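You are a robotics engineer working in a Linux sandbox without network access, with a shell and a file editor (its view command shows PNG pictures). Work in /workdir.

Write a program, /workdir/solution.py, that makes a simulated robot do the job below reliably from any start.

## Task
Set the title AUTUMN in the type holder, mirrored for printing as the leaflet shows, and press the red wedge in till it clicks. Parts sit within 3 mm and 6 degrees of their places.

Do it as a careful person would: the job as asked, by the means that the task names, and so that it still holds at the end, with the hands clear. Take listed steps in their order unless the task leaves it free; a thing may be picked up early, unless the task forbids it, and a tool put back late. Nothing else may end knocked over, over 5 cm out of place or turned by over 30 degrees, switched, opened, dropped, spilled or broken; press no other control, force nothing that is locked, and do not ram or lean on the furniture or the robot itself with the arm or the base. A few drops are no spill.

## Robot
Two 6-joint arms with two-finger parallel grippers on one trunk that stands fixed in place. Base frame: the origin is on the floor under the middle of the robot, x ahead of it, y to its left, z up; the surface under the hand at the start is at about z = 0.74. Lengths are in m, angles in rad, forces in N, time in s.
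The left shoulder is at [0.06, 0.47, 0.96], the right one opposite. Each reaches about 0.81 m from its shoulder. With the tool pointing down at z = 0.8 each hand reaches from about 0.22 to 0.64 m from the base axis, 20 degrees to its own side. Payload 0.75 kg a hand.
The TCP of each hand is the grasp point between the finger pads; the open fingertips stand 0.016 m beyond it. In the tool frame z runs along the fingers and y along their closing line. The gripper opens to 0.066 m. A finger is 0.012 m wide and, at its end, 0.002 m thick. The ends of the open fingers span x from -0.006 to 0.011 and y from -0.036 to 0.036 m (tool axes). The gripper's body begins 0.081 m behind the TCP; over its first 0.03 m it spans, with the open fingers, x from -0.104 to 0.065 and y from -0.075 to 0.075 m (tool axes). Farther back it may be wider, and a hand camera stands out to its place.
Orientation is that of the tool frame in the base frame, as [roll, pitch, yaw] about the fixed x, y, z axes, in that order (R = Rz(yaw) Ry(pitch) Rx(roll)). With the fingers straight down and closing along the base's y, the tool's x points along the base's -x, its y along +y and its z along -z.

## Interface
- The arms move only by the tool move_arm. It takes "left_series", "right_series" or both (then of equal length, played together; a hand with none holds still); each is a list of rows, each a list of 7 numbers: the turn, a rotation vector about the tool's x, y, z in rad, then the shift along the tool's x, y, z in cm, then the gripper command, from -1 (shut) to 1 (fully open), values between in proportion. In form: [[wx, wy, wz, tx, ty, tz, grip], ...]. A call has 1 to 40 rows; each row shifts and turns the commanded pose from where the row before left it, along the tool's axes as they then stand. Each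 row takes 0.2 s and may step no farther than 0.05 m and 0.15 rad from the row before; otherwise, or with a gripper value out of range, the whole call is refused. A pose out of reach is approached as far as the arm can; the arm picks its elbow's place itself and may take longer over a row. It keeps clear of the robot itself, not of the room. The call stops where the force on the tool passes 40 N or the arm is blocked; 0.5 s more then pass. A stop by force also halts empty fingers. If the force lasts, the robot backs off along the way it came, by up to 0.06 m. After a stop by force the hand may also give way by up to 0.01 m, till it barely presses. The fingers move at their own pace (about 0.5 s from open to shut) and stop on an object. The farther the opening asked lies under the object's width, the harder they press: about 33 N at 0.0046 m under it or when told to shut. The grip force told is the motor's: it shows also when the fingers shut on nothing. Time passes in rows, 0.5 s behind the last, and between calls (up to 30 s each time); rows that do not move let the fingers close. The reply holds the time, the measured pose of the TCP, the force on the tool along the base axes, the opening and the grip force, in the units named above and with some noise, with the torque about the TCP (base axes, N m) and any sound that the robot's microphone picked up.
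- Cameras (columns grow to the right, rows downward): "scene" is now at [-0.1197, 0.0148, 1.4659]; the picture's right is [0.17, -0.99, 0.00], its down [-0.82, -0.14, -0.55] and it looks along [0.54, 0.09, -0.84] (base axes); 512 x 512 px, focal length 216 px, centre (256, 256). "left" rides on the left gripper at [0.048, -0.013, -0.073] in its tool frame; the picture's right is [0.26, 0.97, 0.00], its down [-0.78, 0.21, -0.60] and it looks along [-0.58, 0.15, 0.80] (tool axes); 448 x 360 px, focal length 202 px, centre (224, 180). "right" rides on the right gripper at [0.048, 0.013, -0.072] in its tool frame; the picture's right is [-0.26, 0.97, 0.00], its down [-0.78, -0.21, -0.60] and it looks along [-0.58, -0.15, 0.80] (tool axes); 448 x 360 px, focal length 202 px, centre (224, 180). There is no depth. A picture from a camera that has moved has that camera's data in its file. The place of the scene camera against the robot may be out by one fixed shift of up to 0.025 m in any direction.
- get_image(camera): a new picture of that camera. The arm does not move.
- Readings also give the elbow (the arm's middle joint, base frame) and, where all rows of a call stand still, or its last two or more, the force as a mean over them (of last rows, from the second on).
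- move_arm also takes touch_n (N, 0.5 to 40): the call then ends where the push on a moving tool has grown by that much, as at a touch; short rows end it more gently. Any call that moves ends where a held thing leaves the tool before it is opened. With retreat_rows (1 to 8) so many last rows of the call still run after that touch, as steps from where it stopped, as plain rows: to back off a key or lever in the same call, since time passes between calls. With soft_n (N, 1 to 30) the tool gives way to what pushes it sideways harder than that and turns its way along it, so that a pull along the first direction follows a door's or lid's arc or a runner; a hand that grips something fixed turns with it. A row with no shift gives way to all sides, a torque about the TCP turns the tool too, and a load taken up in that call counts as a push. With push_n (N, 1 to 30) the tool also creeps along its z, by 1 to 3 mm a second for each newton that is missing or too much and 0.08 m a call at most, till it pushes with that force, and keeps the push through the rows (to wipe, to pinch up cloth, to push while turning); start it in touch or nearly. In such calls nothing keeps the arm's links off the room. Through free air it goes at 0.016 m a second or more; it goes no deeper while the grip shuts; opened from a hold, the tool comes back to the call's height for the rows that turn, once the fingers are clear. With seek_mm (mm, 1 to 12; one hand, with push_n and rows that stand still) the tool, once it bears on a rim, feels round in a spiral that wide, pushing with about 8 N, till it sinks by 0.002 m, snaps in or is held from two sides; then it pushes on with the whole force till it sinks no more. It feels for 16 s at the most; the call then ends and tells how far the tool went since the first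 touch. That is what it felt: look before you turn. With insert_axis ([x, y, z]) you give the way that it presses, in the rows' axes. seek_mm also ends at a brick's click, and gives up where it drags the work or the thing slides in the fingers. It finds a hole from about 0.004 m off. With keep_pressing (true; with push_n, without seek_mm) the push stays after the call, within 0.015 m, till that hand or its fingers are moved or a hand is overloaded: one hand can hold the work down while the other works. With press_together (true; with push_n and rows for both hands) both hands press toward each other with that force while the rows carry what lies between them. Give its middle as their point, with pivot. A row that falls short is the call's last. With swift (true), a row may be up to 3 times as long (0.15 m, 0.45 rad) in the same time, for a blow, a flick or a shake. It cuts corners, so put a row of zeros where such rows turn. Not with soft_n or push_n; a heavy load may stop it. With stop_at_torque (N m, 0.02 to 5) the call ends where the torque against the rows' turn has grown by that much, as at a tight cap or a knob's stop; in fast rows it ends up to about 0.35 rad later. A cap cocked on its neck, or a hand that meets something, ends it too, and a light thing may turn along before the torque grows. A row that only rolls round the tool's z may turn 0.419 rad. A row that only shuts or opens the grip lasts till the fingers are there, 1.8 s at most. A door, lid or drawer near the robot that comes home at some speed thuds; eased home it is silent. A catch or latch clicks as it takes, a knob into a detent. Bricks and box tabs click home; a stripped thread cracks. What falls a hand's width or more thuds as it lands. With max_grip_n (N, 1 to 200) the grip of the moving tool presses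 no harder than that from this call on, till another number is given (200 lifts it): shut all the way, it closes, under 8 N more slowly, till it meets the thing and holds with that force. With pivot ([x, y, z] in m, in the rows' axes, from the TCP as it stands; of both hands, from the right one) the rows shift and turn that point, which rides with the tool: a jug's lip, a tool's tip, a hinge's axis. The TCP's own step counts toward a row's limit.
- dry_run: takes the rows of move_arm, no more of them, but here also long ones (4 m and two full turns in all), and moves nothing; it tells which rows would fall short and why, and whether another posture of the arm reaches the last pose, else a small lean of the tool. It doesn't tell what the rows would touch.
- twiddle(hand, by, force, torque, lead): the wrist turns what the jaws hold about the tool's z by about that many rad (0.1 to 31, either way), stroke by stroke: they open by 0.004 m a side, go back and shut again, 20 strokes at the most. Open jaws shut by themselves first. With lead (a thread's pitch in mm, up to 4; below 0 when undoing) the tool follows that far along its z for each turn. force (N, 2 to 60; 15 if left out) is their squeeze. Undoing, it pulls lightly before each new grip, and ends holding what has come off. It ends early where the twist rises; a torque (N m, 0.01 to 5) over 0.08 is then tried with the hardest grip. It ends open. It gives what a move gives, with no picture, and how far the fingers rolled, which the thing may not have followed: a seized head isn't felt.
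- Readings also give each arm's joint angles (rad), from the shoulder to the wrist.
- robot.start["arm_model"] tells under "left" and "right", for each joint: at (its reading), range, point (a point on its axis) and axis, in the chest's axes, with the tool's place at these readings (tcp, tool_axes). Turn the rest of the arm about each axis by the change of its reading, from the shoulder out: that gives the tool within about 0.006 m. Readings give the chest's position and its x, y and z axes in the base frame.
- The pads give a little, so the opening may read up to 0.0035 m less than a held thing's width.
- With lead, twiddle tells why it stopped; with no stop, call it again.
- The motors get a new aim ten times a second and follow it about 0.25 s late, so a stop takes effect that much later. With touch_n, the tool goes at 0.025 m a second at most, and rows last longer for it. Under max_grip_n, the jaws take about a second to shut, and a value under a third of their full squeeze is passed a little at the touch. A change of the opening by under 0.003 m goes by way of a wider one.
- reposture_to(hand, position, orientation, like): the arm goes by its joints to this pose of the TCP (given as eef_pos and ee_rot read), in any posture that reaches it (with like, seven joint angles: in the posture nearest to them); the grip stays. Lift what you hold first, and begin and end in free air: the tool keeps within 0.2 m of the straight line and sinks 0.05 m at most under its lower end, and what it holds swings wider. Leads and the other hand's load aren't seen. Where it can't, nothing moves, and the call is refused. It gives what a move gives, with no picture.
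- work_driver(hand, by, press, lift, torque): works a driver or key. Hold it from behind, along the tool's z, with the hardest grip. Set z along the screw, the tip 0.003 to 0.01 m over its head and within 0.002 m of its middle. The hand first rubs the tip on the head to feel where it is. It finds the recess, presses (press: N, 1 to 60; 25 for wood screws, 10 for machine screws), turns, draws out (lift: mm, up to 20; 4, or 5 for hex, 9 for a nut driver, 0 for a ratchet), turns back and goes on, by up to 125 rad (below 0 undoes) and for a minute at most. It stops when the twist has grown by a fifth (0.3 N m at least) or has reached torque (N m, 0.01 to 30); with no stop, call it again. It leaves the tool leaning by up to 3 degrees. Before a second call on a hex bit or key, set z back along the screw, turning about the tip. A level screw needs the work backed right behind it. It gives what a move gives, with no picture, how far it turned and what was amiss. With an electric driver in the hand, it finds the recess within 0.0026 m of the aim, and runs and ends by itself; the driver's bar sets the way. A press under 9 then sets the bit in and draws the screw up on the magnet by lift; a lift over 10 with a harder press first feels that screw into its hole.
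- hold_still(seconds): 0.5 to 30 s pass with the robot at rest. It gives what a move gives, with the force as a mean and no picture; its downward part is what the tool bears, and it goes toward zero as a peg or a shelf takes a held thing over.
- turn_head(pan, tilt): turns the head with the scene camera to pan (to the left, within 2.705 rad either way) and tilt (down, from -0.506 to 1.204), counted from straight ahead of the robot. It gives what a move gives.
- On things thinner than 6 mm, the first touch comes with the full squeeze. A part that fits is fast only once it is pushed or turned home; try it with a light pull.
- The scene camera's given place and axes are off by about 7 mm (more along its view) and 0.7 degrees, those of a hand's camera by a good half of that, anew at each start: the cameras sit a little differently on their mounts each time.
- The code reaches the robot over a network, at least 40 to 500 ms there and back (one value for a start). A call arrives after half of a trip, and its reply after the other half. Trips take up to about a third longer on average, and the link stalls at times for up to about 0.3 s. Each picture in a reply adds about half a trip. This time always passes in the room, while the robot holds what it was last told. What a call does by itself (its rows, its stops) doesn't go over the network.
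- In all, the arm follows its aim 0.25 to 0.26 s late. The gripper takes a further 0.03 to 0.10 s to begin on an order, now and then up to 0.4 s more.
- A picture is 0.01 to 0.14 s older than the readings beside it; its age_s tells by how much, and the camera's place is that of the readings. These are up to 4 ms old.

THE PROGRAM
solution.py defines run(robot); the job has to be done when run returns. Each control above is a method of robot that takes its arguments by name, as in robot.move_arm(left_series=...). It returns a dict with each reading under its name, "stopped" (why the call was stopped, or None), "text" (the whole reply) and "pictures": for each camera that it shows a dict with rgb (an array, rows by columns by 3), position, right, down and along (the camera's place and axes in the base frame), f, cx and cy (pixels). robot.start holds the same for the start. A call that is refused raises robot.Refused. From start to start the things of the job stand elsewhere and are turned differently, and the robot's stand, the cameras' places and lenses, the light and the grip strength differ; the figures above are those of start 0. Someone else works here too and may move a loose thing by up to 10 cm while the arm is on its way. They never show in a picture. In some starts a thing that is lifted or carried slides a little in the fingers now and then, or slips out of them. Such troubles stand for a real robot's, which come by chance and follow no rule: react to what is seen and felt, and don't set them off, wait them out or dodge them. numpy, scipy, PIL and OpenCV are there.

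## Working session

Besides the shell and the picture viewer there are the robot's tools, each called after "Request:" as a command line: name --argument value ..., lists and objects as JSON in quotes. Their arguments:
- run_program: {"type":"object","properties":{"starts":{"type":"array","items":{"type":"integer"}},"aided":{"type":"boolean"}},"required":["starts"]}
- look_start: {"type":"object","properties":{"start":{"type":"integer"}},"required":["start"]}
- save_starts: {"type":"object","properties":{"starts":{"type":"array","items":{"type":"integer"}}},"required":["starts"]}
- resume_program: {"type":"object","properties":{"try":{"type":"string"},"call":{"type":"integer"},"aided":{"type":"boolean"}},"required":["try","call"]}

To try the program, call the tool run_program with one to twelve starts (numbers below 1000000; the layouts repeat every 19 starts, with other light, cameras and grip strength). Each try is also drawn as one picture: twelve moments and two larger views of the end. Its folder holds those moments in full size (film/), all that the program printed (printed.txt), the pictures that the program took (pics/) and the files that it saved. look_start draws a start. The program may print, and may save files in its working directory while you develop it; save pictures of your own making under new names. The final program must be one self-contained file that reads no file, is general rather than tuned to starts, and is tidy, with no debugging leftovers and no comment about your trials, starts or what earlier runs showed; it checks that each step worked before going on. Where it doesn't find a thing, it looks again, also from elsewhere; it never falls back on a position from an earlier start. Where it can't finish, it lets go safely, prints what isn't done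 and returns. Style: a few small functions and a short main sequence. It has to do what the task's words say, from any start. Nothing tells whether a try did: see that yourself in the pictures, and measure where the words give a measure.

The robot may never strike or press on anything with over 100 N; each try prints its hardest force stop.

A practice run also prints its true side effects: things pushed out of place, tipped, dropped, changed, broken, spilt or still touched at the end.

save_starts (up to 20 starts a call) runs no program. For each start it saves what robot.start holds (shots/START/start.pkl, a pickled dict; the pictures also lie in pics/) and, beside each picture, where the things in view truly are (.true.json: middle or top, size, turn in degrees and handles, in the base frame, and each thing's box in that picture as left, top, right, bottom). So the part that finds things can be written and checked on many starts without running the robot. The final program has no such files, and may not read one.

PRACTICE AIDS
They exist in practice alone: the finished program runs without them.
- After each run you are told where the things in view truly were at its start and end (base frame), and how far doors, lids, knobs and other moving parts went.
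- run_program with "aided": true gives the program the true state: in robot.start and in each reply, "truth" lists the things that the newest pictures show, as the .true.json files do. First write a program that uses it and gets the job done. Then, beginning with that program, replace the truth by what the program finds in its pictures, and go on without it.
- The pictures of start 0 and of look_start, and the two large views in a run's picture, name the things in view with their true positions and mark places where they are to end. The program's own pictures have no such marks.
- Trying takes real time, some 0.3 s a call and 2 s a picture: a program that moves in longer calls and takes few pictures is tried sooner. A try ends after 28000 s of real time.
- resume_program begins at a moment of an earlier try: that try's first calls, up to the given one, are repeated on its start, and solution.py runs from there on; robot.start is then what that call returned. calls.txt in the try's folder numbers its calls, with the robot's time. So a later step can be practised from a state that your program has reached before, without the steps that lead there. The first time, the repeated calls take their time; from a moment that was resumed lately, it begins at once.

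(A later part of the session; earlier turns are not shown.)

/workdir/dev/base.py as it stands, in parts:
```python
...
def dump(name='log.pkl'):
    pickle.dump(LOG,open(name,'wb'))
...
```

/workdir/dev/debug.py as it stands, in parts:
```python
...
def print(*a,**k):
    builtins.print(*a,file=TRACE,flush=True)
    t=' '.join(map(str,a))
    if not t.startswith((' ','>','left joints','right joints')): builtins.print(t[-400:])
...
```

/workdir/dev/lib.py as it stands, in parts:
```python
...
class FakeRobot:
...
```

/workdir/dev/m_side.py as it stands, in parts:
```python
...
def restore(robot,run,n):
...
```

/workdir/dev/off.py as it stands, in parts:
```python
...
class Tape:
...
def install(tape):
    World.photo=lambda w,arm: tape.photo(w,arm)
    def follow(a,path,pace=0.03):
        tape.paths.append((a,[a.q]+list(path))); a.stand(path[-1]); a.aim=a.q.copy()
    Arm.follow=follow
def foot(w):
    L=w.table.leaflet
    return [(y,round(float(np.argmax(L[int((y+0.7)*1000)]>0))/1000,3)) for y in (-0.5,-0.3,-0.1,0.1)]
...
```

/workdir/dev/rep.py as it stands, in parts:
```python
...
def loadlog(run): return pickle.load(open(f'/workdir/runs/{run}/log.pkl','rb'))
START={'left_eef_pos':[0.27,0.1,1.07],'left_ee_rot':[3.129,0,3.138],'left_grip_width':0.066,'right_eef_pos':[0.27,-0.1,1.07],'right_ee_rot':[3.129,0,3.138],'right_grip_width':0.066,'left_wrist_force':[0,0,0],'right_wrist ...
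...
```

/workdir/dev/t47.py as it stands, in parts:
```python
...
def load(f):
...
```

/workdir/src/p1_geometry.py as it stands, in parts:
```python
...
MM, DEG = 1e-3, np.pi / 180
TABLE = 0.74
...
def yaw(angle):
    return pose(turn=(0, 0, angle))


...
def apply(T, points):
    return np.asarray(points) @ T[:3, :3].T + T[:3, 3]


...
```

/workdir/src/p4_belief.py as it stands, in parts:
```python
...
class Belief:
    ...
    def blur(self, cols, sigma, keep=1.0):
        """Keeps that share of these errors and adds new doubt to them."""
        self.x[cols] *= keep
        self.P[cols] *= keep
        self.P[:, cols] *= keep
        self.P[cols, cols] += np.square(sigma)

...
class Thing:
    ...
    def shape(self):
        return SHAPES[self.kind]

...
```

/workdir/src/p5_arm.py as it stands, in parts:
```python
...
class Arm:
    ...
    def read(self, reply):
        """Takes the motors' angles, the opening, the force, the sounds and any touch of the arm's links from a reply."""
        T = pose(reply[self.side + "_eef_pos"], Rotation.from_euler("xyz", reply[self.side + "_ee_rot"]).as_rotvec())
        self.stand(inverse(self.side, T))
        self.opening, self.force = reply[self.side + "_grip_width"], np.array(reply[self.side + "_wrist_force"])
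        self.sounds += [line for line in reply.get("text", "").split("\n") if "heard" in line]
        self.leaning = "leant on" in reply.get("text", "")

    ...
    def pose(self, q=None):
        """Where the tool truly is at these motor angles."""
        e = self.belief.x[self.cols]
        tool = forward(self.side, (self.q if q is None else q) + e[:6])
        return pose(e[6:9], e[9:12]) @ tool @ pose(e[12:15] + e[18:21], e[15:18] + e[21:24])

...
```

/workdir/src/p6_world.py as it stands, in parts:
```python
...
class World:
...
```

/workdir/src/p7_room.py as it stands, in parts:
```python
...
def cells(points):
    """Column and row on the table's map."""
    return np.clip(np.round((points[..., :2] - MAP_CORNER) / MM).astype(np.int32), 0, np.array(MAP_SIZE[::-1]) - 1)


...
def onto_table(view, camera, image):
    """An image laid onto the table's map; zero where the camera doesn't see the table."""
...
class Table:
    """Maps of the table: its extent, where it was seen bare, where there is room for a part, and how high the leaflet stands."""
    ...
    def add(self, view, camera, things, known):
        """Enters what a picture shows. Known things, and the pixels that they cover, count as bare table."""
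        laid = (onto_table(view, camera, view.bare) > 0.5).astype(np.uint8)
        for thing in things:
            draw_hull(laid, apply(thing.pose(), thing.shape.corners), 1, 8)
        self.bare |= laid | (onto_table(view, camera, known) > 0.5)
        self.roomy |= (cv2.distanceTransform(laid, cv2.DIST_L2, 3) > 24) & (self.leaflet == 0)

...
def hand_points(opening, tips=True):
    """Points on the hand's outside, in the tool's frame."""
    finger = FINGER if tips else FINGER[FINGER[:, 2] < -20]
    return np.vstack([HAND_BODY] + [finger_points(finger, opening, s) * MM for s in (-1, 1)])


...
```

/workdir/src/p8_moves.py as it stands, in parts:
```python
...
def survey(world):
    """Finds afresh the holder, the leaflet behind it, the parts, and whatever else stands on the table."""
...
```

```bash
cd /workdir; cat > dev/t82.py <<'E'
exec(open('/workdir/dev/off.py').read())
LEAF,HOLD=pickle.load(open('dev/leaf.pkl','rb'))
runs=[f.split('/')[1] for f in sorted(glob.glob('runs/0[23]*/log.pkl')) if f.split('/')[1][:3] in('025','028','029','032','033','034','038')]
logs={r:loadlog(r) for r in runs}
for r,L in logs.items():
    s=int(r.split('start')[1])%19
    for e in L['log']:
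        for x in e['truth'] or []:
            if x['name']=='type leaflet' and s not in LEAF: LEAF[s]=x
pickle.dump((LEAF,HOLD),open('/workdir/dev/leaf.pkl','wb')); print(sorted(LEAF))
def leafframe(x):
    # x axis pointing away from the robot, origin at the foot's middle
    a=np.radians(x['yaw']+90); return pose((*x['centre'][:2],TABLE))@yaw(a)@pose((-0.0965,0,0))
for r,L in logs.items():
    s=int(r.split('start')[1])%19
    if s not in LEAF: continue
    w=restore(L['end'],L)
    th=[x for e in L['log'] for x in e['truth'] or [] if x['name']=='type holder']
    if not th or w.holder is None: continue
    th=th[-1]; off=w.holder.pose()[:2,3]-th['centre'][:2]
    F=pose((*off,0))@leafframe(LEAF[s]); errs=[]
    for y in (-0.2,0,0.2):
        p=apply(F,(0,y,0)); errs.append(1000*(np.argmax(w.table.leaflet[cells(p)[1]]>0)/1000-p[0]))
    near=[]
    pts=hand_points(0.05)
    for c,side,q0,path,q1,*_ in L['moves']:
        arm=w.arms[side=='right']; way=[q0]+list(path)
        if len(path)<2: qs=[q1]
        else: qs=np.vstack([np.linspace(a,b,12) for a,b in zip(way,way[1:])])
        d=1
        for q in qs:
            P=apply(inv(F)@arm.pose(q),pts); ok=(P[:,2]<0.27)&(np.abs(P[:,1])<0.22)
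            if ok.any(): d=min(d,((P[ok,2]*np.tan(26*DEG)-P[ok,0])*np.cos(26*DEG)).min())
        near.append((round(d*1000),c,len(path)))
    print(r,s,'foot err',np.round(errs),'off',(off*1000).round(),'nearest',sorted(near)[:3])
E
python dev/t82.py
```

```text
[0, 1, 2, 3, 4, 5, 6, 7, 8, 9, 10, 11, 12, 13, 14, 15, 16, 17, 18]
025_start2019 5 foot err [1. 1. 1.] off [-4. -0.] nearest [(29, 253, 1), (29, 255, 1), (29, 257, 5)]
025_start2020 6 foot err [4. 4. 4.] off [-3.  3.] nearest [(22, 99, 1), (22, 100, 1), (22, 104, 5)]
025_start2021 7 foot err [1. 1. 1.] off [-8. -3.] nearest [(18, 286, 1), (18, 287, 1), (18, 288, 1)]
025_start2022 8 foot err [-6.  6. 18.] off [ 3. -5.] nearest [(36, 244, 1), (36, 245, 1), (36, 247, 1)]
025_start2023 9 foot err [-0.  2.  4.] off [-9. -6.] nearest [(37, 158, 1), (37, 161, 5), (38, 36, 1)]
025_start2024 10 foot err [2. 1. 0.] off [ 2. -0.] nearest [(34, 246, 1), (35, 169, 1), (36, 170, 1)]
025_start2025 11 foot err [ 1. -0. -1.] off [-4.  2.] nearest [(38, 48, 1), (39, 49, 1), (40, 42, 1)]
025_start2026 12 foot err [-2.  2.  5.] off [ 6. -9.] nearest [(14, 273, 1), (14, 274, 1), (14, 275, 1)]
025_start2027 13 foot err [-3. -1.  1.] off [-2. -4.] nearest [(7, 124, 1), (7, 127, 5), (17, 123, 1)]
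025_start2028 14 foot err [1. 1. 1.] off [-4. -6.] nearest [(15, 88, 1), (16, 87, 1), (17, 86, 1)]
028_start2006 11 foot err [-3. -2. -1.] off [-6. -0.] nearest [(40, 34, 1), (41, 32, 1), (44, 30, 1)]
028_start2011 16 foot err [-0.  1.  2.] off [-4. -1.] nearest [(30, 127, 5), (35, 124, 1), (36, 123, 1)]
028_start2012 17 foot err [-4.  0.  5.] off [ 4. -3.] nearest [(19, 293, 1), (19, 294, 1), (19, 295, 1)]
028_start2015 1 foot err [1. 3. 4.] off [-2. -3.] nearest [(3, 73, 5), (4, 70, 1), (12, 69, 1)]
028_start2019 5 foot err [1. 1. 1.] off [-5. -2.] nearest [(27, 321, 1), (27, 323, 1), (27, 326, 5)]
028_start2025 11 foot err [ 1.  0. -1.] off [-4.  3.] nearest [(40, 39, 1), (41, 37, 1), (44, 30, 1)]
028_start2028 14 foot err [2. 2. 2.] off [-4. -7.] nearest [(16, 100, 1), (17, 99, 1), (18, 97, 1)]
028_start3 3 foot err [-3. -2. -1.] off [-10.   2.] nearest [(20, 70, 5), (21, 67, 1), (29, 66, 1)]
028_start380001 1 foot err [5. 4. 4.] off [-5. -0.] nearest [(2, 73, 1), (2, 74, 1), (2, 76, 5)]
028_start655802 17 foot err [-9. -2.  4.] off [ 8. -7.] nearest [(18, 494, 1), (18, 747, 1), (18, 748, 1)]
029_start2011 16 foot err [0. 1. 2.] off [-4. -0.] nearest [(29, 142, 5), (35, 137, 1), (35, 139, 1)]
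029_start2012 17 foot err [-4.  1.  5.] off [ 5. -3.] nearest [(17, 325, 1), (18, 323, 1), (19, 312, 1)]
029_start2019 5 foot err [1. 1. 1.] off [-5. -2.] nearest [(27, 265, 1), (27, 267, 1), (27, 268, 1)]
029_start2025 11 foot err [ 1.  0. -1.] off [-5.  2.] nearest [(39, 42, 1), (39, 43, 1), (40, 40, 1)]
029_start2028 14 foot err [-0.  2.  4.] off [-5. -7.] nearest [(15, 39, 1), (15, 40, 1), (15, 84, 1)]
029_start655802 17 foot err [-1. -0.  0.] off [ 5. -1.] nearest [(17, 538, 1), (17, 1122, 1), (18, 537, 1)]
032_start1022 15 foot err [4. 3. 1.] off [-7. -6.] nearest [(25, 302, 1), (25, 398, 1), (25, 399, 1)]
032_start18998 17 foot err [-2.  1.  3.] off [ 5. -1.] nearest [(16, 380, 1), (16, 381, 1), (16, 382, 1)]
032_start2003 8 foot err [5. 5. 5.] off [-0. -2.] nearest [(35, 368, 5), (36, 272, 1), (36, 342, 1)]
032_start2010 15 foot err [2. 4. 7.] off [-4. -8.] nearest [(23, 39, 1), (23, 40, 1), (23, 41, 1)]
032_start2022 8 foot err [-2. -0.  2.] off [-4. -4.] nearest [(36, 233, 1), (36, 239, 1), (36, 325, 1)]
032_start655802 17 foot err [2. 4. 7.] off [3. 0.] nearest [(16, 384, 1), (16, 385, 1), (17, 383, 1)]
033_start1 1 foot err [-1.  3.  6.] off [-2. -4.] nearest [(152, 15, 5), (152, 17, 5), (154, 8, 5)]
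033_start1022 15 foot err [1. 3. 6.] off [-6. -7.] nearest [(235, 6, 5), (235, 8, 5), (235, 17, 5)]
033_start14 14 foot err [0. 2. 4.] off [-4. -5.] nearest [(233, 8, 5), (235, 6, 5), (239, 15, 5)]
033_start2003 8 foot err [2. 4. 6.] off [-1. -2.] nearest [(189, 15, 5), (190, 17, 5), (194, 6, 5)]
033_start2008 13 foot err [1. 1. 1.] off [ 3. -2.] nearest [(193, 8, 5), (194, 6, 5), (196, 15, 5)]
033_start2010 15 foot err [3. 3. 4.] off [-5. -7.] nearest [(235, 6, 5), (235, 17, 5), (236, 8, 5)]
033_start2013 18 foot err [4. 3. 2.] off [-6. -1.] nearest [(189, 15, 5), (190, 17, 5), (195, 8, 5)]
033_start2017 3 foot err [1. 4. 7.] off [-10.  -1.] nearest [(183, 6, 5), (184, 8, 5), (186, 17, 5)]
033_start2025 11 foot err [ 3. -0. -3.] off [-4.  2.] nearest [(223, 17, 5), (225, 15, 5), (233, 8, 5)]
033_start5 5 foot err [6. 4. 2.] off [-4.  3.] nearest [(237, 6, 5), (238, 8, 5), (241, 15, 5)]
033_start655802 17 foot err [1. 2. 2.] off [2. 1.] nearest [(238, 17, 5), (240, 6, 5), (240, 15, 5)]
033_start8 8 foot err [4. 4. 4.] off [-2. -2.] nearest [(189, 15, 5), (190, 17, 5), (194, 6, 5)]
034_start189868 1 foot err [-2.  4.  9.] off [-1. -3.] nearest [(4, 60, 1), (4, 62, 1), (4, 63, 1)]
034_start320733 13 foot err [2. 2. 2.] off [ 1. -1.] nearest [(5, 144, 1), (5, 148, 1), (5, 150, 5)]
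034_start328531 2 foot err [1. 1. 1.] off [-3. -3.] nearest [(14, 320, 1), (15, 318, 1), (16, 317, 1)]
034_start359525 7 foot err [6. 6. 6.] off [-6. -1.] nearest [(14, 301, 1), (15, 300, 1), (15, 302, 1)]
034_start375503 6 foot err [2. 4. 6.] off [-3.  4.] nearest [(20, 136, 1), (20, 137, 1), (20, 141, 5)]
034_start552517 16 foot err [2. 1. 0.] off [-3. -3.] nearest [(35, 166, 1), (35, 168, 1), (35, 170, 5)]
034_start62610 5 foot err [ 4.  2. -0.] off [-4.  3.] nearest [(27, 306, 1), (27, 310, 5), (35, 305, 1)]
034_start635806 9 foot err [0. 2. 4.] off [-10.  -5.] nearest [(36, 199, 1), (36, 202, 5), (37, 60, 1)]
034_start786573 11 foot err [2. 1. 0.] off [-5.  3.] nearest [(41, 42, 1), (41, 43, 1), (41, 44, 1)]
034_start796036 12 foot err [0. 2. 3.] off [  6. -12.] nearest [(17, 284, 1), (17, 285, 1), (18, 281, 1)]
034_start801895 0 foot err [2. 4. 7.] off [-3. -6.] nearest [(19, 231, 1), (21, 142, 1), (21, 229, 1)]
034_start968491 4 foot err [-2.  1.  3.] off [-7. -4.] nearest [(21, 185, 1), (22, 149, 1), (22, 150, 1)]
038_start720609 15 foot err [22. 23. 23.] off [-4. -8.] nearest [(0, 179, 5), (24, 257, 1), (25, 39, 1)]
```

```bash
cd /workdir; cat > dev/t83.py <<'E'
exec(open('/workdir/dev/off.py').read())
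run=sys.argv[1]
tape=Tape(run); install(tape)
w=World(FakeRobot(START))
got={}
_fl=Table.find_leaflet
def fl(t,shots,holder): got['shots']=shots; got['h']=holder; _fl(t,shots,holder)
Table.find_leaflet=fl
survey(w); print(foot(w),got['h'])
column,row=cells(got['h']); ims=[]
for view,camera in got['shots']:
    bare, warmth = onto_table(view, camera, view.bare) > 0.9, onto_table(view, camera, view.warmth)
    grey = warmth[:, :column + 30][bare[:, :column + 30]]
    c=bare*np.clip((warmth-np.median(grey))/0.022-1,-1,1) if len(grey)>1000 else 0*warmth
    rgb=np.dstack([onto_table(view,camera,view.rgb[...,k]) for k in (2,1,0)]).clip(0,255).astype(np.uint8)
    m=np.dstack([-c.clip(-1,0)*255,bare*60,c.clip(0,1)*255]).astype(np.uint8)
    for a in (rgb,m):
        a[:,np.argmax(w.table.leaflet[row]>0)]=(0,255,255)
    crop=lambda a:np.ascontiguousarray(a[row-220:row+220,column-40:column+170].transpose(1,0,2)[::-1,::-1])
    ims.append(np.vstack([crop(rgb),crop(m)])); print(view.name,np.median(grey),len(grey))
cv2.imwrite('dev/o.png',np.vstack([np.hstack(ims[:4]),np.hstack(ims[4:])]))
E
python dev/t83.py 036_start720609
```

```text
[(-0.5, 0.604), (-0.3, 0.61), (-0.1, 0.616), (0.1, 0.622)] [ 0.535 -0.126  0.74 ]
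004_left 0.012225816 40680
006_left -0.00026710692 47490
009_left -0.02445469 27056
012_left -0.003464972 73830
016_right -0.0074950783 72479
019_right -0.0062651504 69492
021_right -0.008400617 57519
024_right -0.0021557412 68008
```

View /workdir/dev/o.png

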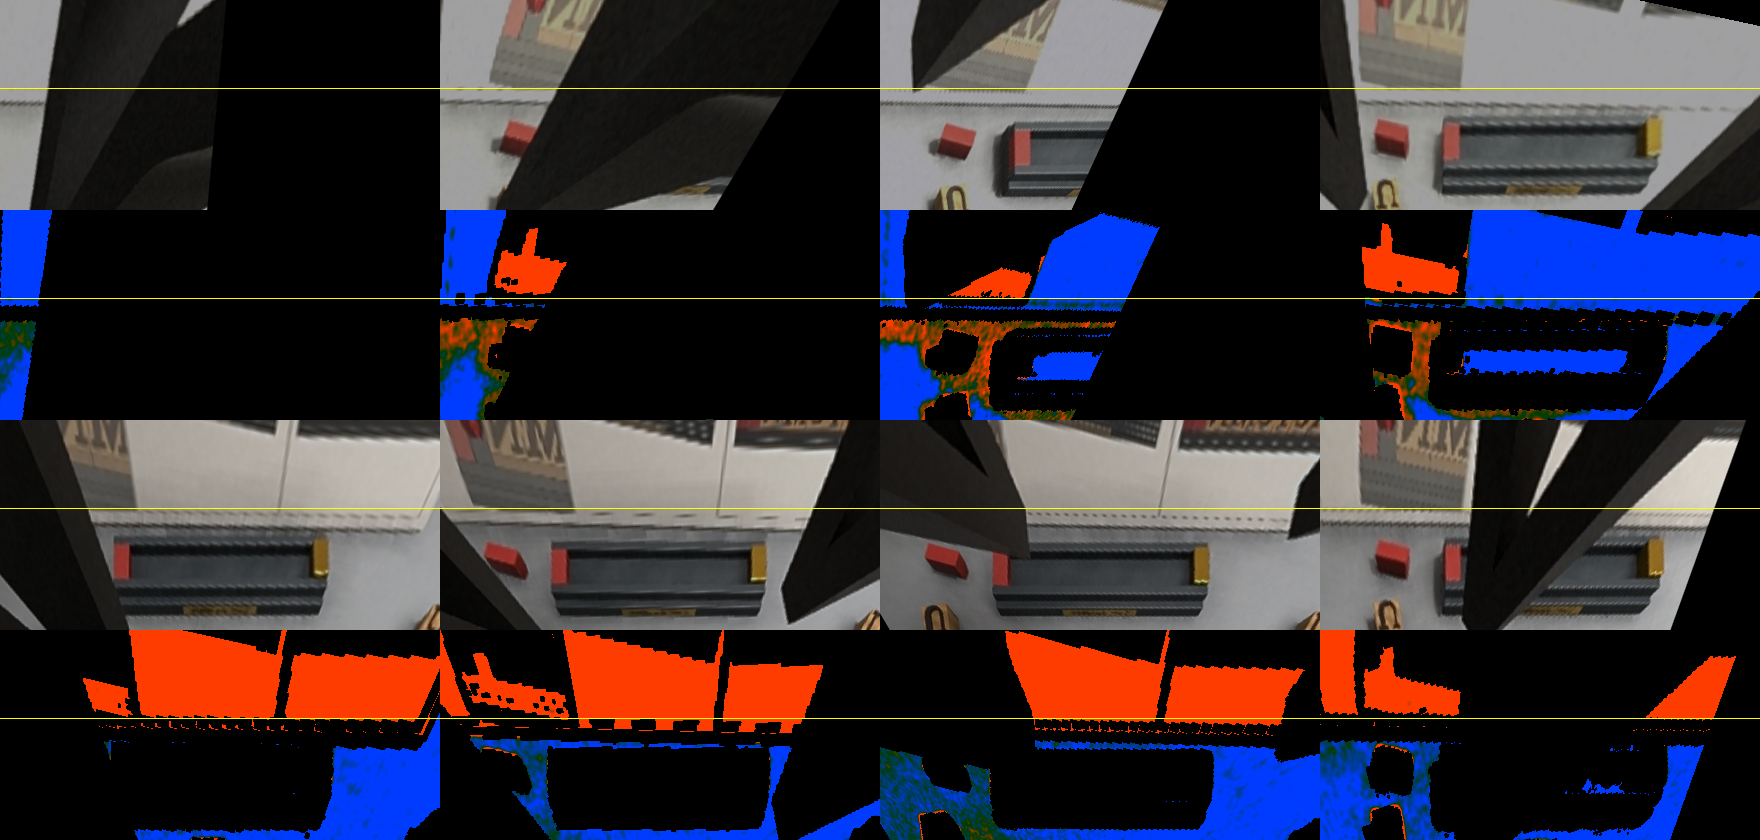

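```bash
cd /workdir; python - <<'E'
import cv2,glob,numpy as np,os
im=cv2.imread('runs/036_start720609/pics/012_left.png')[...,::-1]
print(np.bincount(im.max(2).ravel(),minlength=256)[230:])
print(np.bincount(im.min(2).ravel(),minlength=256)[230:])
out=[]
for d in sorted(glob.glob('runs/0[23][0-9]_start*')):
    r=[]
    for side in ('left','right'):
        ps=[p for p in sorted(glob.glob(d+f'/pics/*_{side}.png')) if not os.path.basename(p).startswith('000')][:3]
        if ps: r.append(np.mean([(cv2.imread(p).max(2)>=250).mean() for p in ps]))
    if len(r)==2: out.append((round(max(r),3),round(min(r),3),d))
seen=set()
for o in sorted(out)[::-1]:
    s=o[2].split('start')[1]
    if s not in seen and o[0]>0.003: print(o)
    seen.add(s)
print(len(seen))
E
```

```text
[  370   342   325   348   375   326   384   410   370   415   394   431
   443   435   445   430   493   452   493   615   830  1450  2451  3720
  5287 35028]
[  360   410   434   386   414   406   425   435   469   475   477   452
   443   427   375   407   446   557   830  1375  2194  3447  4829  5863
  6108 17134]
(np.float64(0.223), np.float64(0.036), 'runs/035_start971150')
(np.float64(0.216), np.float64(0.025), 'runs/038_start720609')
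(np.float64(0.156), np.float64(0.01), 'runs/026_start854815')
(np.float64(0.126), np.float64(0.001), 'runs/023_start2015')
(np.float64(0.124), np.float64(0.024), 'runs/033_start2017')
(np.float64(0.107), np.float64(0.007), 'runs/034_start189868')
(np.float64(0.1), np.float64(0.017), 'runs/036_start981306')
(np.float64(0.098), np.float64(0.0), 'runs/024_start2016')
(np.float64(0.083), np.float64(0.004), 'runs/035_start675505')
(np.float64(0.083), np.float64(0.001), 'runs/026_start361668')
(np.float64(0.066), np.float64(0.065), 'runs/036_start436364')
(np.float64(0.06), np.float64(0.012), 'runs/021_start3')
(np.float64(0.059), np.float64(0.0), 'runs/036_start55920')
(np.float64(0.057), np.float64(0.014), 'runs/027_start655802')
(np.float64(0.052), np.float64(0.003), 'runs/022_start4025')
(np.float64(0.052), np.float64(0.002), 'runs/026_start329696')
(np.float64(0.05), np.float64(0.012), 'runs/025_start2020')
(np.float64(0.049), np.float64(0.029), 'runs/026_start956850')
(np.float64(0.049), np.float64(0.0), 'runs/022_start2004')
(np.float64(0.048), np.float64(0.029), 'runs/022_start2001')
(np.float64(0.045), np.float64(0.005), 'runs/035_start44147')
(np.float64(0.043), np.float64(0.005), 'runs/035_start208665')
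(np.float64(0.036), np.float64(0.0), 'runs/033_start5')
(np.float64(0.034), np.float64(0.013), 'runs/025_start2027')
(np.float64(0.031), np.float64(0.008), 'runs/034_start62610')
(np.float64(0.024), np.float64(0.005), 'runs/023_start2009')
(np.float64(0.018), np.float64(0.009), 'runs/035_start394555')
(np.float64(0.018), np.float64(0.0), 'runs/033_start2013')
(np.float64(0.018), np.float64(0.0), 'runs/021_start767678')
(np.float64(0.014), np.float64(0.002), 'runs/024_start2014')
(np.float64(0.013), np.float64(0.0), 'runs/034_start359525')
(np.float64(0.012), np.float64(0.0), 'runs/032_start18998')
(np.float64(0.012), np.float64(0.0), 'runs/026_start241641')
(np.float64(0.011), np.float64(0.0), 'runs/025_start2024')
(np.float64(0.01), np.float64(0.0), 'runs/025_start2023')
(np.float64(0.009), np.float64(0.006), 'runs/026_start619464')
(np.float64(0.009), np.float64(0.004), 'runs/036_start938060')
(np.float64(0.009), np.float64(0.001), 'runs/033_start2025')
(np.float64(0.009), np.float64(0.0), 'runs/036_start270558')
(np.float64(0.008), np.float64(0.001), 'runs/026_start384170')
(np.float64(0.008), np.float64(0.0), 'runs/022_start2007')
(np.float64(0.007), np.float64(0.004), 'runs/022_start2005')
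(np.float64(0.007), np.float64(0.001), 'runs/036_start109616')
(np.float64(0.007), np.float64(0.0), 'runs/034_start801895')
(np.float64(0.007), np.float64(0.0), 'runs/028_start2006')
(np.float64(0.006), np.float64(0.006), 'runs/035_start453792')
(np.float64(0.006), np.float64(0.001), 'runs/035_start206924')
(np.float64(0.005), np.float64(0.001), 'runs/034_start328531')
(np.float64(0.005), np.float64(0.0), 'runs/029_start2028')
(np.float64(0.004), np.float64(0.004), 'runs/033_start2010')
(np.float64(0.004), np.float64(0.002), 'runs/025_start2026')
(np.float64(0.004), np.float64(0.001), 'runs/036_start671780')
(np.float64(0.004), np.float64(0.001), 'runs/035_start550239')
84
```

View /workdir/runs/036_start720609/pics/012_left.png

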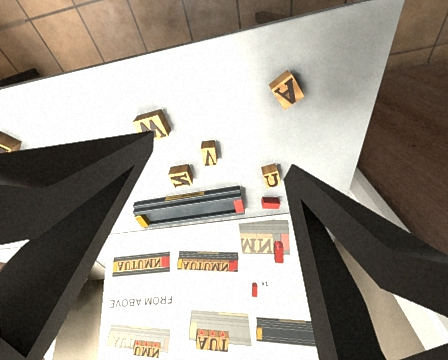

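```bash
cd /workdir; cat > dev/leafmove.py <<'E'
# how far the two leaflets moved between the first film frames and the last
import sys,glob,json,pickle,cv2,numpy as np
LEAF,_=pickle.load(open('/workdir/dev/leaf.pkl','rb'))
def face(d,im,x,dy):
    j=json.load(open(d+'/pics/000_scene.json')); R=np.array([j['right'],j['down'],j['along']])
    v,u=np.mgrid[0.26:0.0:-0.002,0.3:-0.3:-0.002]
    P=np.dstack([x['centre'][0]-0.0965+v*0.488,x['centre'][1]+dy+u,0.74+v])
    c=(P-j['position'])@R.T; s=im.shape[1]/(2*j['cx'])
    m=((c[...,:2]/c[...,2:]*j['f']+(j['cx'],j['cy']))*s).astype(np.float32)
    g=cv2.remap(cv2.cvtColor(im,cv2.COLOR_BGR2GRAY),m,None,cv2.INTER_CUBIC).astype(np.float32)
    return g
for run in sys.argv[1:]:
  for d in sorted(glob.glob(f'/workdir/runs/{run}_start*')):
    x=LEAF[int(d.split('start')[1])%19]; fs=[cv2.imread(p) for p in sorted(glob.glob(d+'/film/*.png'))]; out=[]
    for dy in (0,-0.54):
        B=face(d,fs[-1],x,dy); found=[]
        for f in fs[:2]:
            A=face(d,f,x,dy)
            for r in range(10,100,20):
                for c in range(60,220,25):
                    t=A[r:r+30,c:c+40]
                    if t.min()<25 or t.std()<8: continue
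                    m=cv2.matchTemplate(B,t,cv2.TM_CCOEFF_NORMED); _,q,_,(cc,rr)=cv2.minMaxLoc(m)
                    if q>0.9: found.append((cc-c,rr-r))
        out.append('n=%2d shift %s mm'%(len(found),np.median(found,0)*2 if found else None))
    print(d.split('/')[-1].ljust(18),*out,sep=' | ')
E
python dev/leafmove.py 026 034 035 036 038
```

```text
026_start158255    | n= 4 shift [0. 0.] mm | n= 0 shift None mm
026_start241641    | n= 0 shift None mm | n= 9 shift [0. 0.] mm
026_start329696    | n=30 shift [0. 0.] mm | n= 0 shift None mm
026_start361668    | n= 0 shift None mm | n= 4 shift [0. 0.] mm
026_start384170    | n= 2 shift [1. 0.] mm | n= 4 shift [-43.  -2.] mm
026_start619464    | n= 0 shift None mm | n=12 shift [0. 0.] mm
026_start655802    | n=13 shift [78. 20.] mm | n= 0 shift None mm
026_start854815    | n=10 shift [0. 0.] mm | n= 3 shift [0. 0.] mm
026_start906300    | n= 0 shift None mm | n= 6 shift [-77.  -9.] mm
026_start956850    | n= 0 shift None mm | n= 6 shift [-115.   -8.] mm
034_start189868    | n=18 shift [0. 0.] mm | n=13 shift [0. 0.] mm
034_start320733    | n= 1 shift [ 6. 20.] mm | n= 7 shift [0. 0.] mm
034_start328531    | n= 7 shift [0. 0.] mm | n= 3 shift [0. 0.] mm
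034_start359525    | n= 1 shift [0. 0.] mm | n= 4 shift [0. 0.] mm
034_start375503    | n=11 shift [0. 0.] mm | n= 0 shift None mm
034_start552517    | n= 4 shift [0. 0.] mm | n= 3 shift [0. 0.] mm
034_start62610     | n= 4 shift [0. 0.] mm | n= 7 shift [-2.  0.] mm
034_start635806    | n= 0 shift None mm | n= 7 shift [0. 0.] mm
034_start786573    | n= 9 shift [2. 0.] mm | n= 0 shift None mm
034_start796036    | n= 6 shift [-11.   0.] mm | n= 0 shift None mm
034_start801895    | n= 1 shift [60. 34.] mm | n= 2 shift [-5. -9.] mm
034_start968491    | n=12 shift [0. 0.] mm | n= 0 shift None mm
035_start206924    | n= 1 shift [-144.  -36.] mm | n= 2 shift [ 9. 16.] mm
035_start208665    | n= 7 shift [0. 0.] mm | n= 3 shift [0. 0.] mm
035_start37119     | n= 1 shift [54.  2.] mm | n= 0 shift None mm
035_start394555    | n= 0 shift None mm | n= 8 shift [0. 0.] mm
035_start44147     | n= 2 shift [-1.  0.] mm | n= 3 shift [-102.    8.] mm
035_start453792    | n= 0 shift None mm | n= 5 shift [-8.  6.] mm
035_start550239    | n= 0 shift None mm | n= 8 shift [0. 0.] mm
035_start675505    | n= 4 shift [14. 11.] mm | n= 6 shift [0. 0.] mm
035_start690884    | n= 3 shift [-66.  -2.] mm | n= 3 shift [0. 0.] mm
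035_start755638    | n= 4 shift [0. 0.] mm | n= 2 shift [-6. -1.] mm
035_start78622     | n= 0 shift None mm | n= 6 shift [ 8. 32.] mm
035_start971150    | n= 8 shift [0. 0.] mm | n= 8 shift [0. 0.] mm
036_start109616    | n= 1 shift [26. -2.] mm | n= 6 shift [0. 0.] mm
036_start270558    | n=10 shift [0. 0.] mm | n= 4 shift [0. 0.] mm
036_start436364    | n=12 shift [0. 0.] mm | n= 0 shift None mm
036_start446148    | n= 0 shift None mm | n= 3 shift [0. 0.] mm
036_start55920     | n= 5 shift [0. 0.] mm | n=14 shift [0. 0.] mm
036_start642202    | n= 3 shift [0. 0.] mm | n= 2 shift [0. 0.] mm
036_start671780    | n= 1 shift [150.  72.] mm | n= 1 shift [0. 0.] mm
036_start720609    | n= 0 shift None mm | n= 9 shift [-2.  0.] mm
036_start85856     | n= 0 shift None mm | n= 9 shift [2. 4.] mm
036_start938060    | n= 9 shift [0. 0.] mm | n=11 shift [-2. -4.] mm
036_start974347    | n= 1 shift [-62.   6.] mm | n=10 shift [0. 0.] mm
036_start981306    | n= 9 shift [18.  0.] mm | n= 8 shift [0. 0.] mm
038_start720609    | n= 0 shift None mm | n= 9 shift [-2.  0.] mm
```

```bash
cd /workdir; cat > dev/leafmove.py <<'E'
# first film frames (red) over the last ones (cyan): a moved leaflet shows double
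import sys,glob,json,pickle,cv2,numpy as np
LEAF,_=pickle.load(open('/workdir/dev/leaf.pkl','rb'))
def face(d,im,x):
    j=json.load(open(d+'/pics/000_scene.json')); R=np.array([j['right'],j['down'],j['along']])
    v,u=np.mgrid[0.30:-0.06:-0.0025,0.33:-0.82:-0.0025]
    P=np.dstack([x['centre'][0]-0.0965+v*0.488,x['centre'][1]+u,0.74+v])
    c=(P-j['position'])@R.T; s=im.shape[1]/(2*j['cx'])
    m=((c[...,:2]/c[...,2:]*j['f']+(j['cx'],j['cy']))*s).astype(np.float32)
    return cv2.remap(cv2.cvtColor(im,cv2.COLOR_BGR2GRAY),m,None,cv2.INTER_CUBIC)
tiles=[]
for run in sys.argv[1:]:
  for d in sorted(glob.glob(f'/workdir/runs/{run}_start*')):
    x=LEAF[int(d.split('start')[1])%19]; fs=[face(d,cv2.imread(p),x) for p in sorted(glob.glob(d+'/film/*.png'))]
    A,B=np.max(fs[:3],0),np.max(fs[-2:],0)
    t=np.dstack([B,B,A]).copy(); cv2.putText(t,d.split('/')[-1],(3,12),0,0.45,(0,255,255),1); tiles.append(t)
tiles+=[tiles[0]*0]*(-len(tiles)%4)
cv2.imwrite('/workdir/dev/o.png',np.vstack([np.hstack(tiles[i:i+4]) for i in range(0,len(tiles),4)]))
E
python dev/leafmove.py 034 035 036 038
```

```text
(no output)
```

View /workdir/dev/o.png

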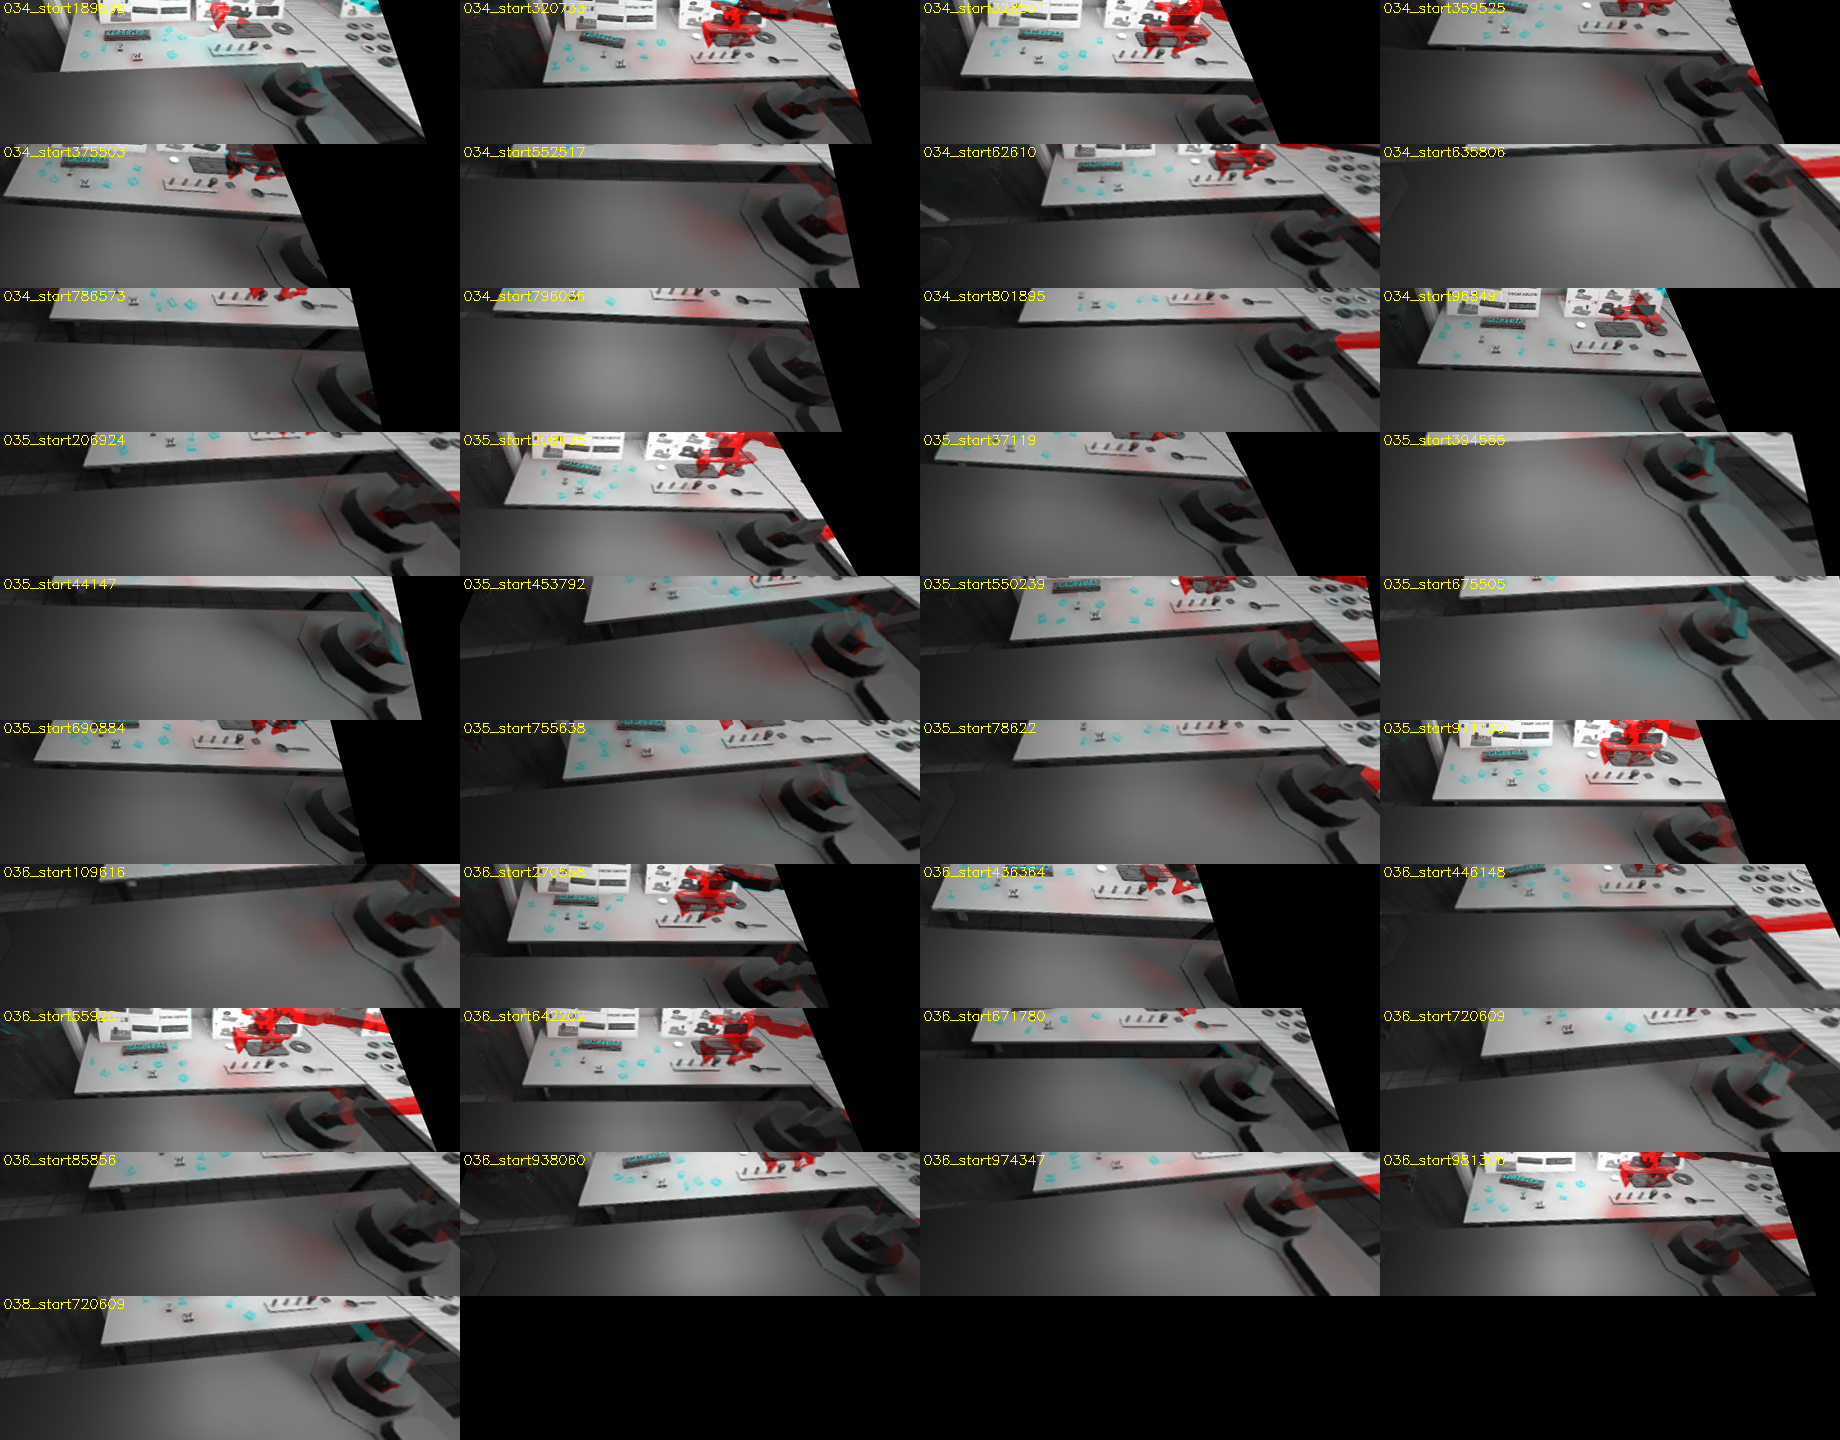

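```bash
cd /workdir; cat > dev/leafmove.py <<'E'
# first film frames (red) over the last ones (cyan): a moved leaflet shows double
import sys,glob,cv2,numpy as np
tiles=[]
for run in sys.argv[1:]:
  for d in sorted(glob.glob(f'/workdir/runs/{run}_start*')):
    fs=[cv2.imread(p,0) for p in sorted(glob.glob(d+'/film/*.png'))]
    A,B=np.max(fs[:3],0),np.max(fs[-2:],0)
    # centre the crop on the leaflets' fine print
    e=cv2.blur(np.abs(cv2.Laplacian(A,cv2.CV_32F))*(A>110),(161,61)); _,_,_,(cx,cy)=cv2.minMaxLoc(e)
    cx=int(np.clip(cx-20,150,A.shape[1]-150)); cy=int(np.clip(cy,75,A.shape[0]-75))
    t=cv2.resize(np.dstack([B,B,A])[cy-75:cy+75,cx-150:cx+150],None,fx=1.55,fy=1.55,interpolation=cv2.INTER_CUBIC); cv2.putText(t,d.split('/')[-1],(3,12),0,0.45,(0,255,255),1); tiles.append(t)
tiles+=[tiles[0]*0]*(-len(tiles)%4)
cv2.imwrite('/workdir/dev/o.png',np.vstack([np.hstack(tiles[i:i+4]) for i in range(0,len(tiles),4)]))
E
python dev/leafmove.py 035 036
```

```text
(no output)
```

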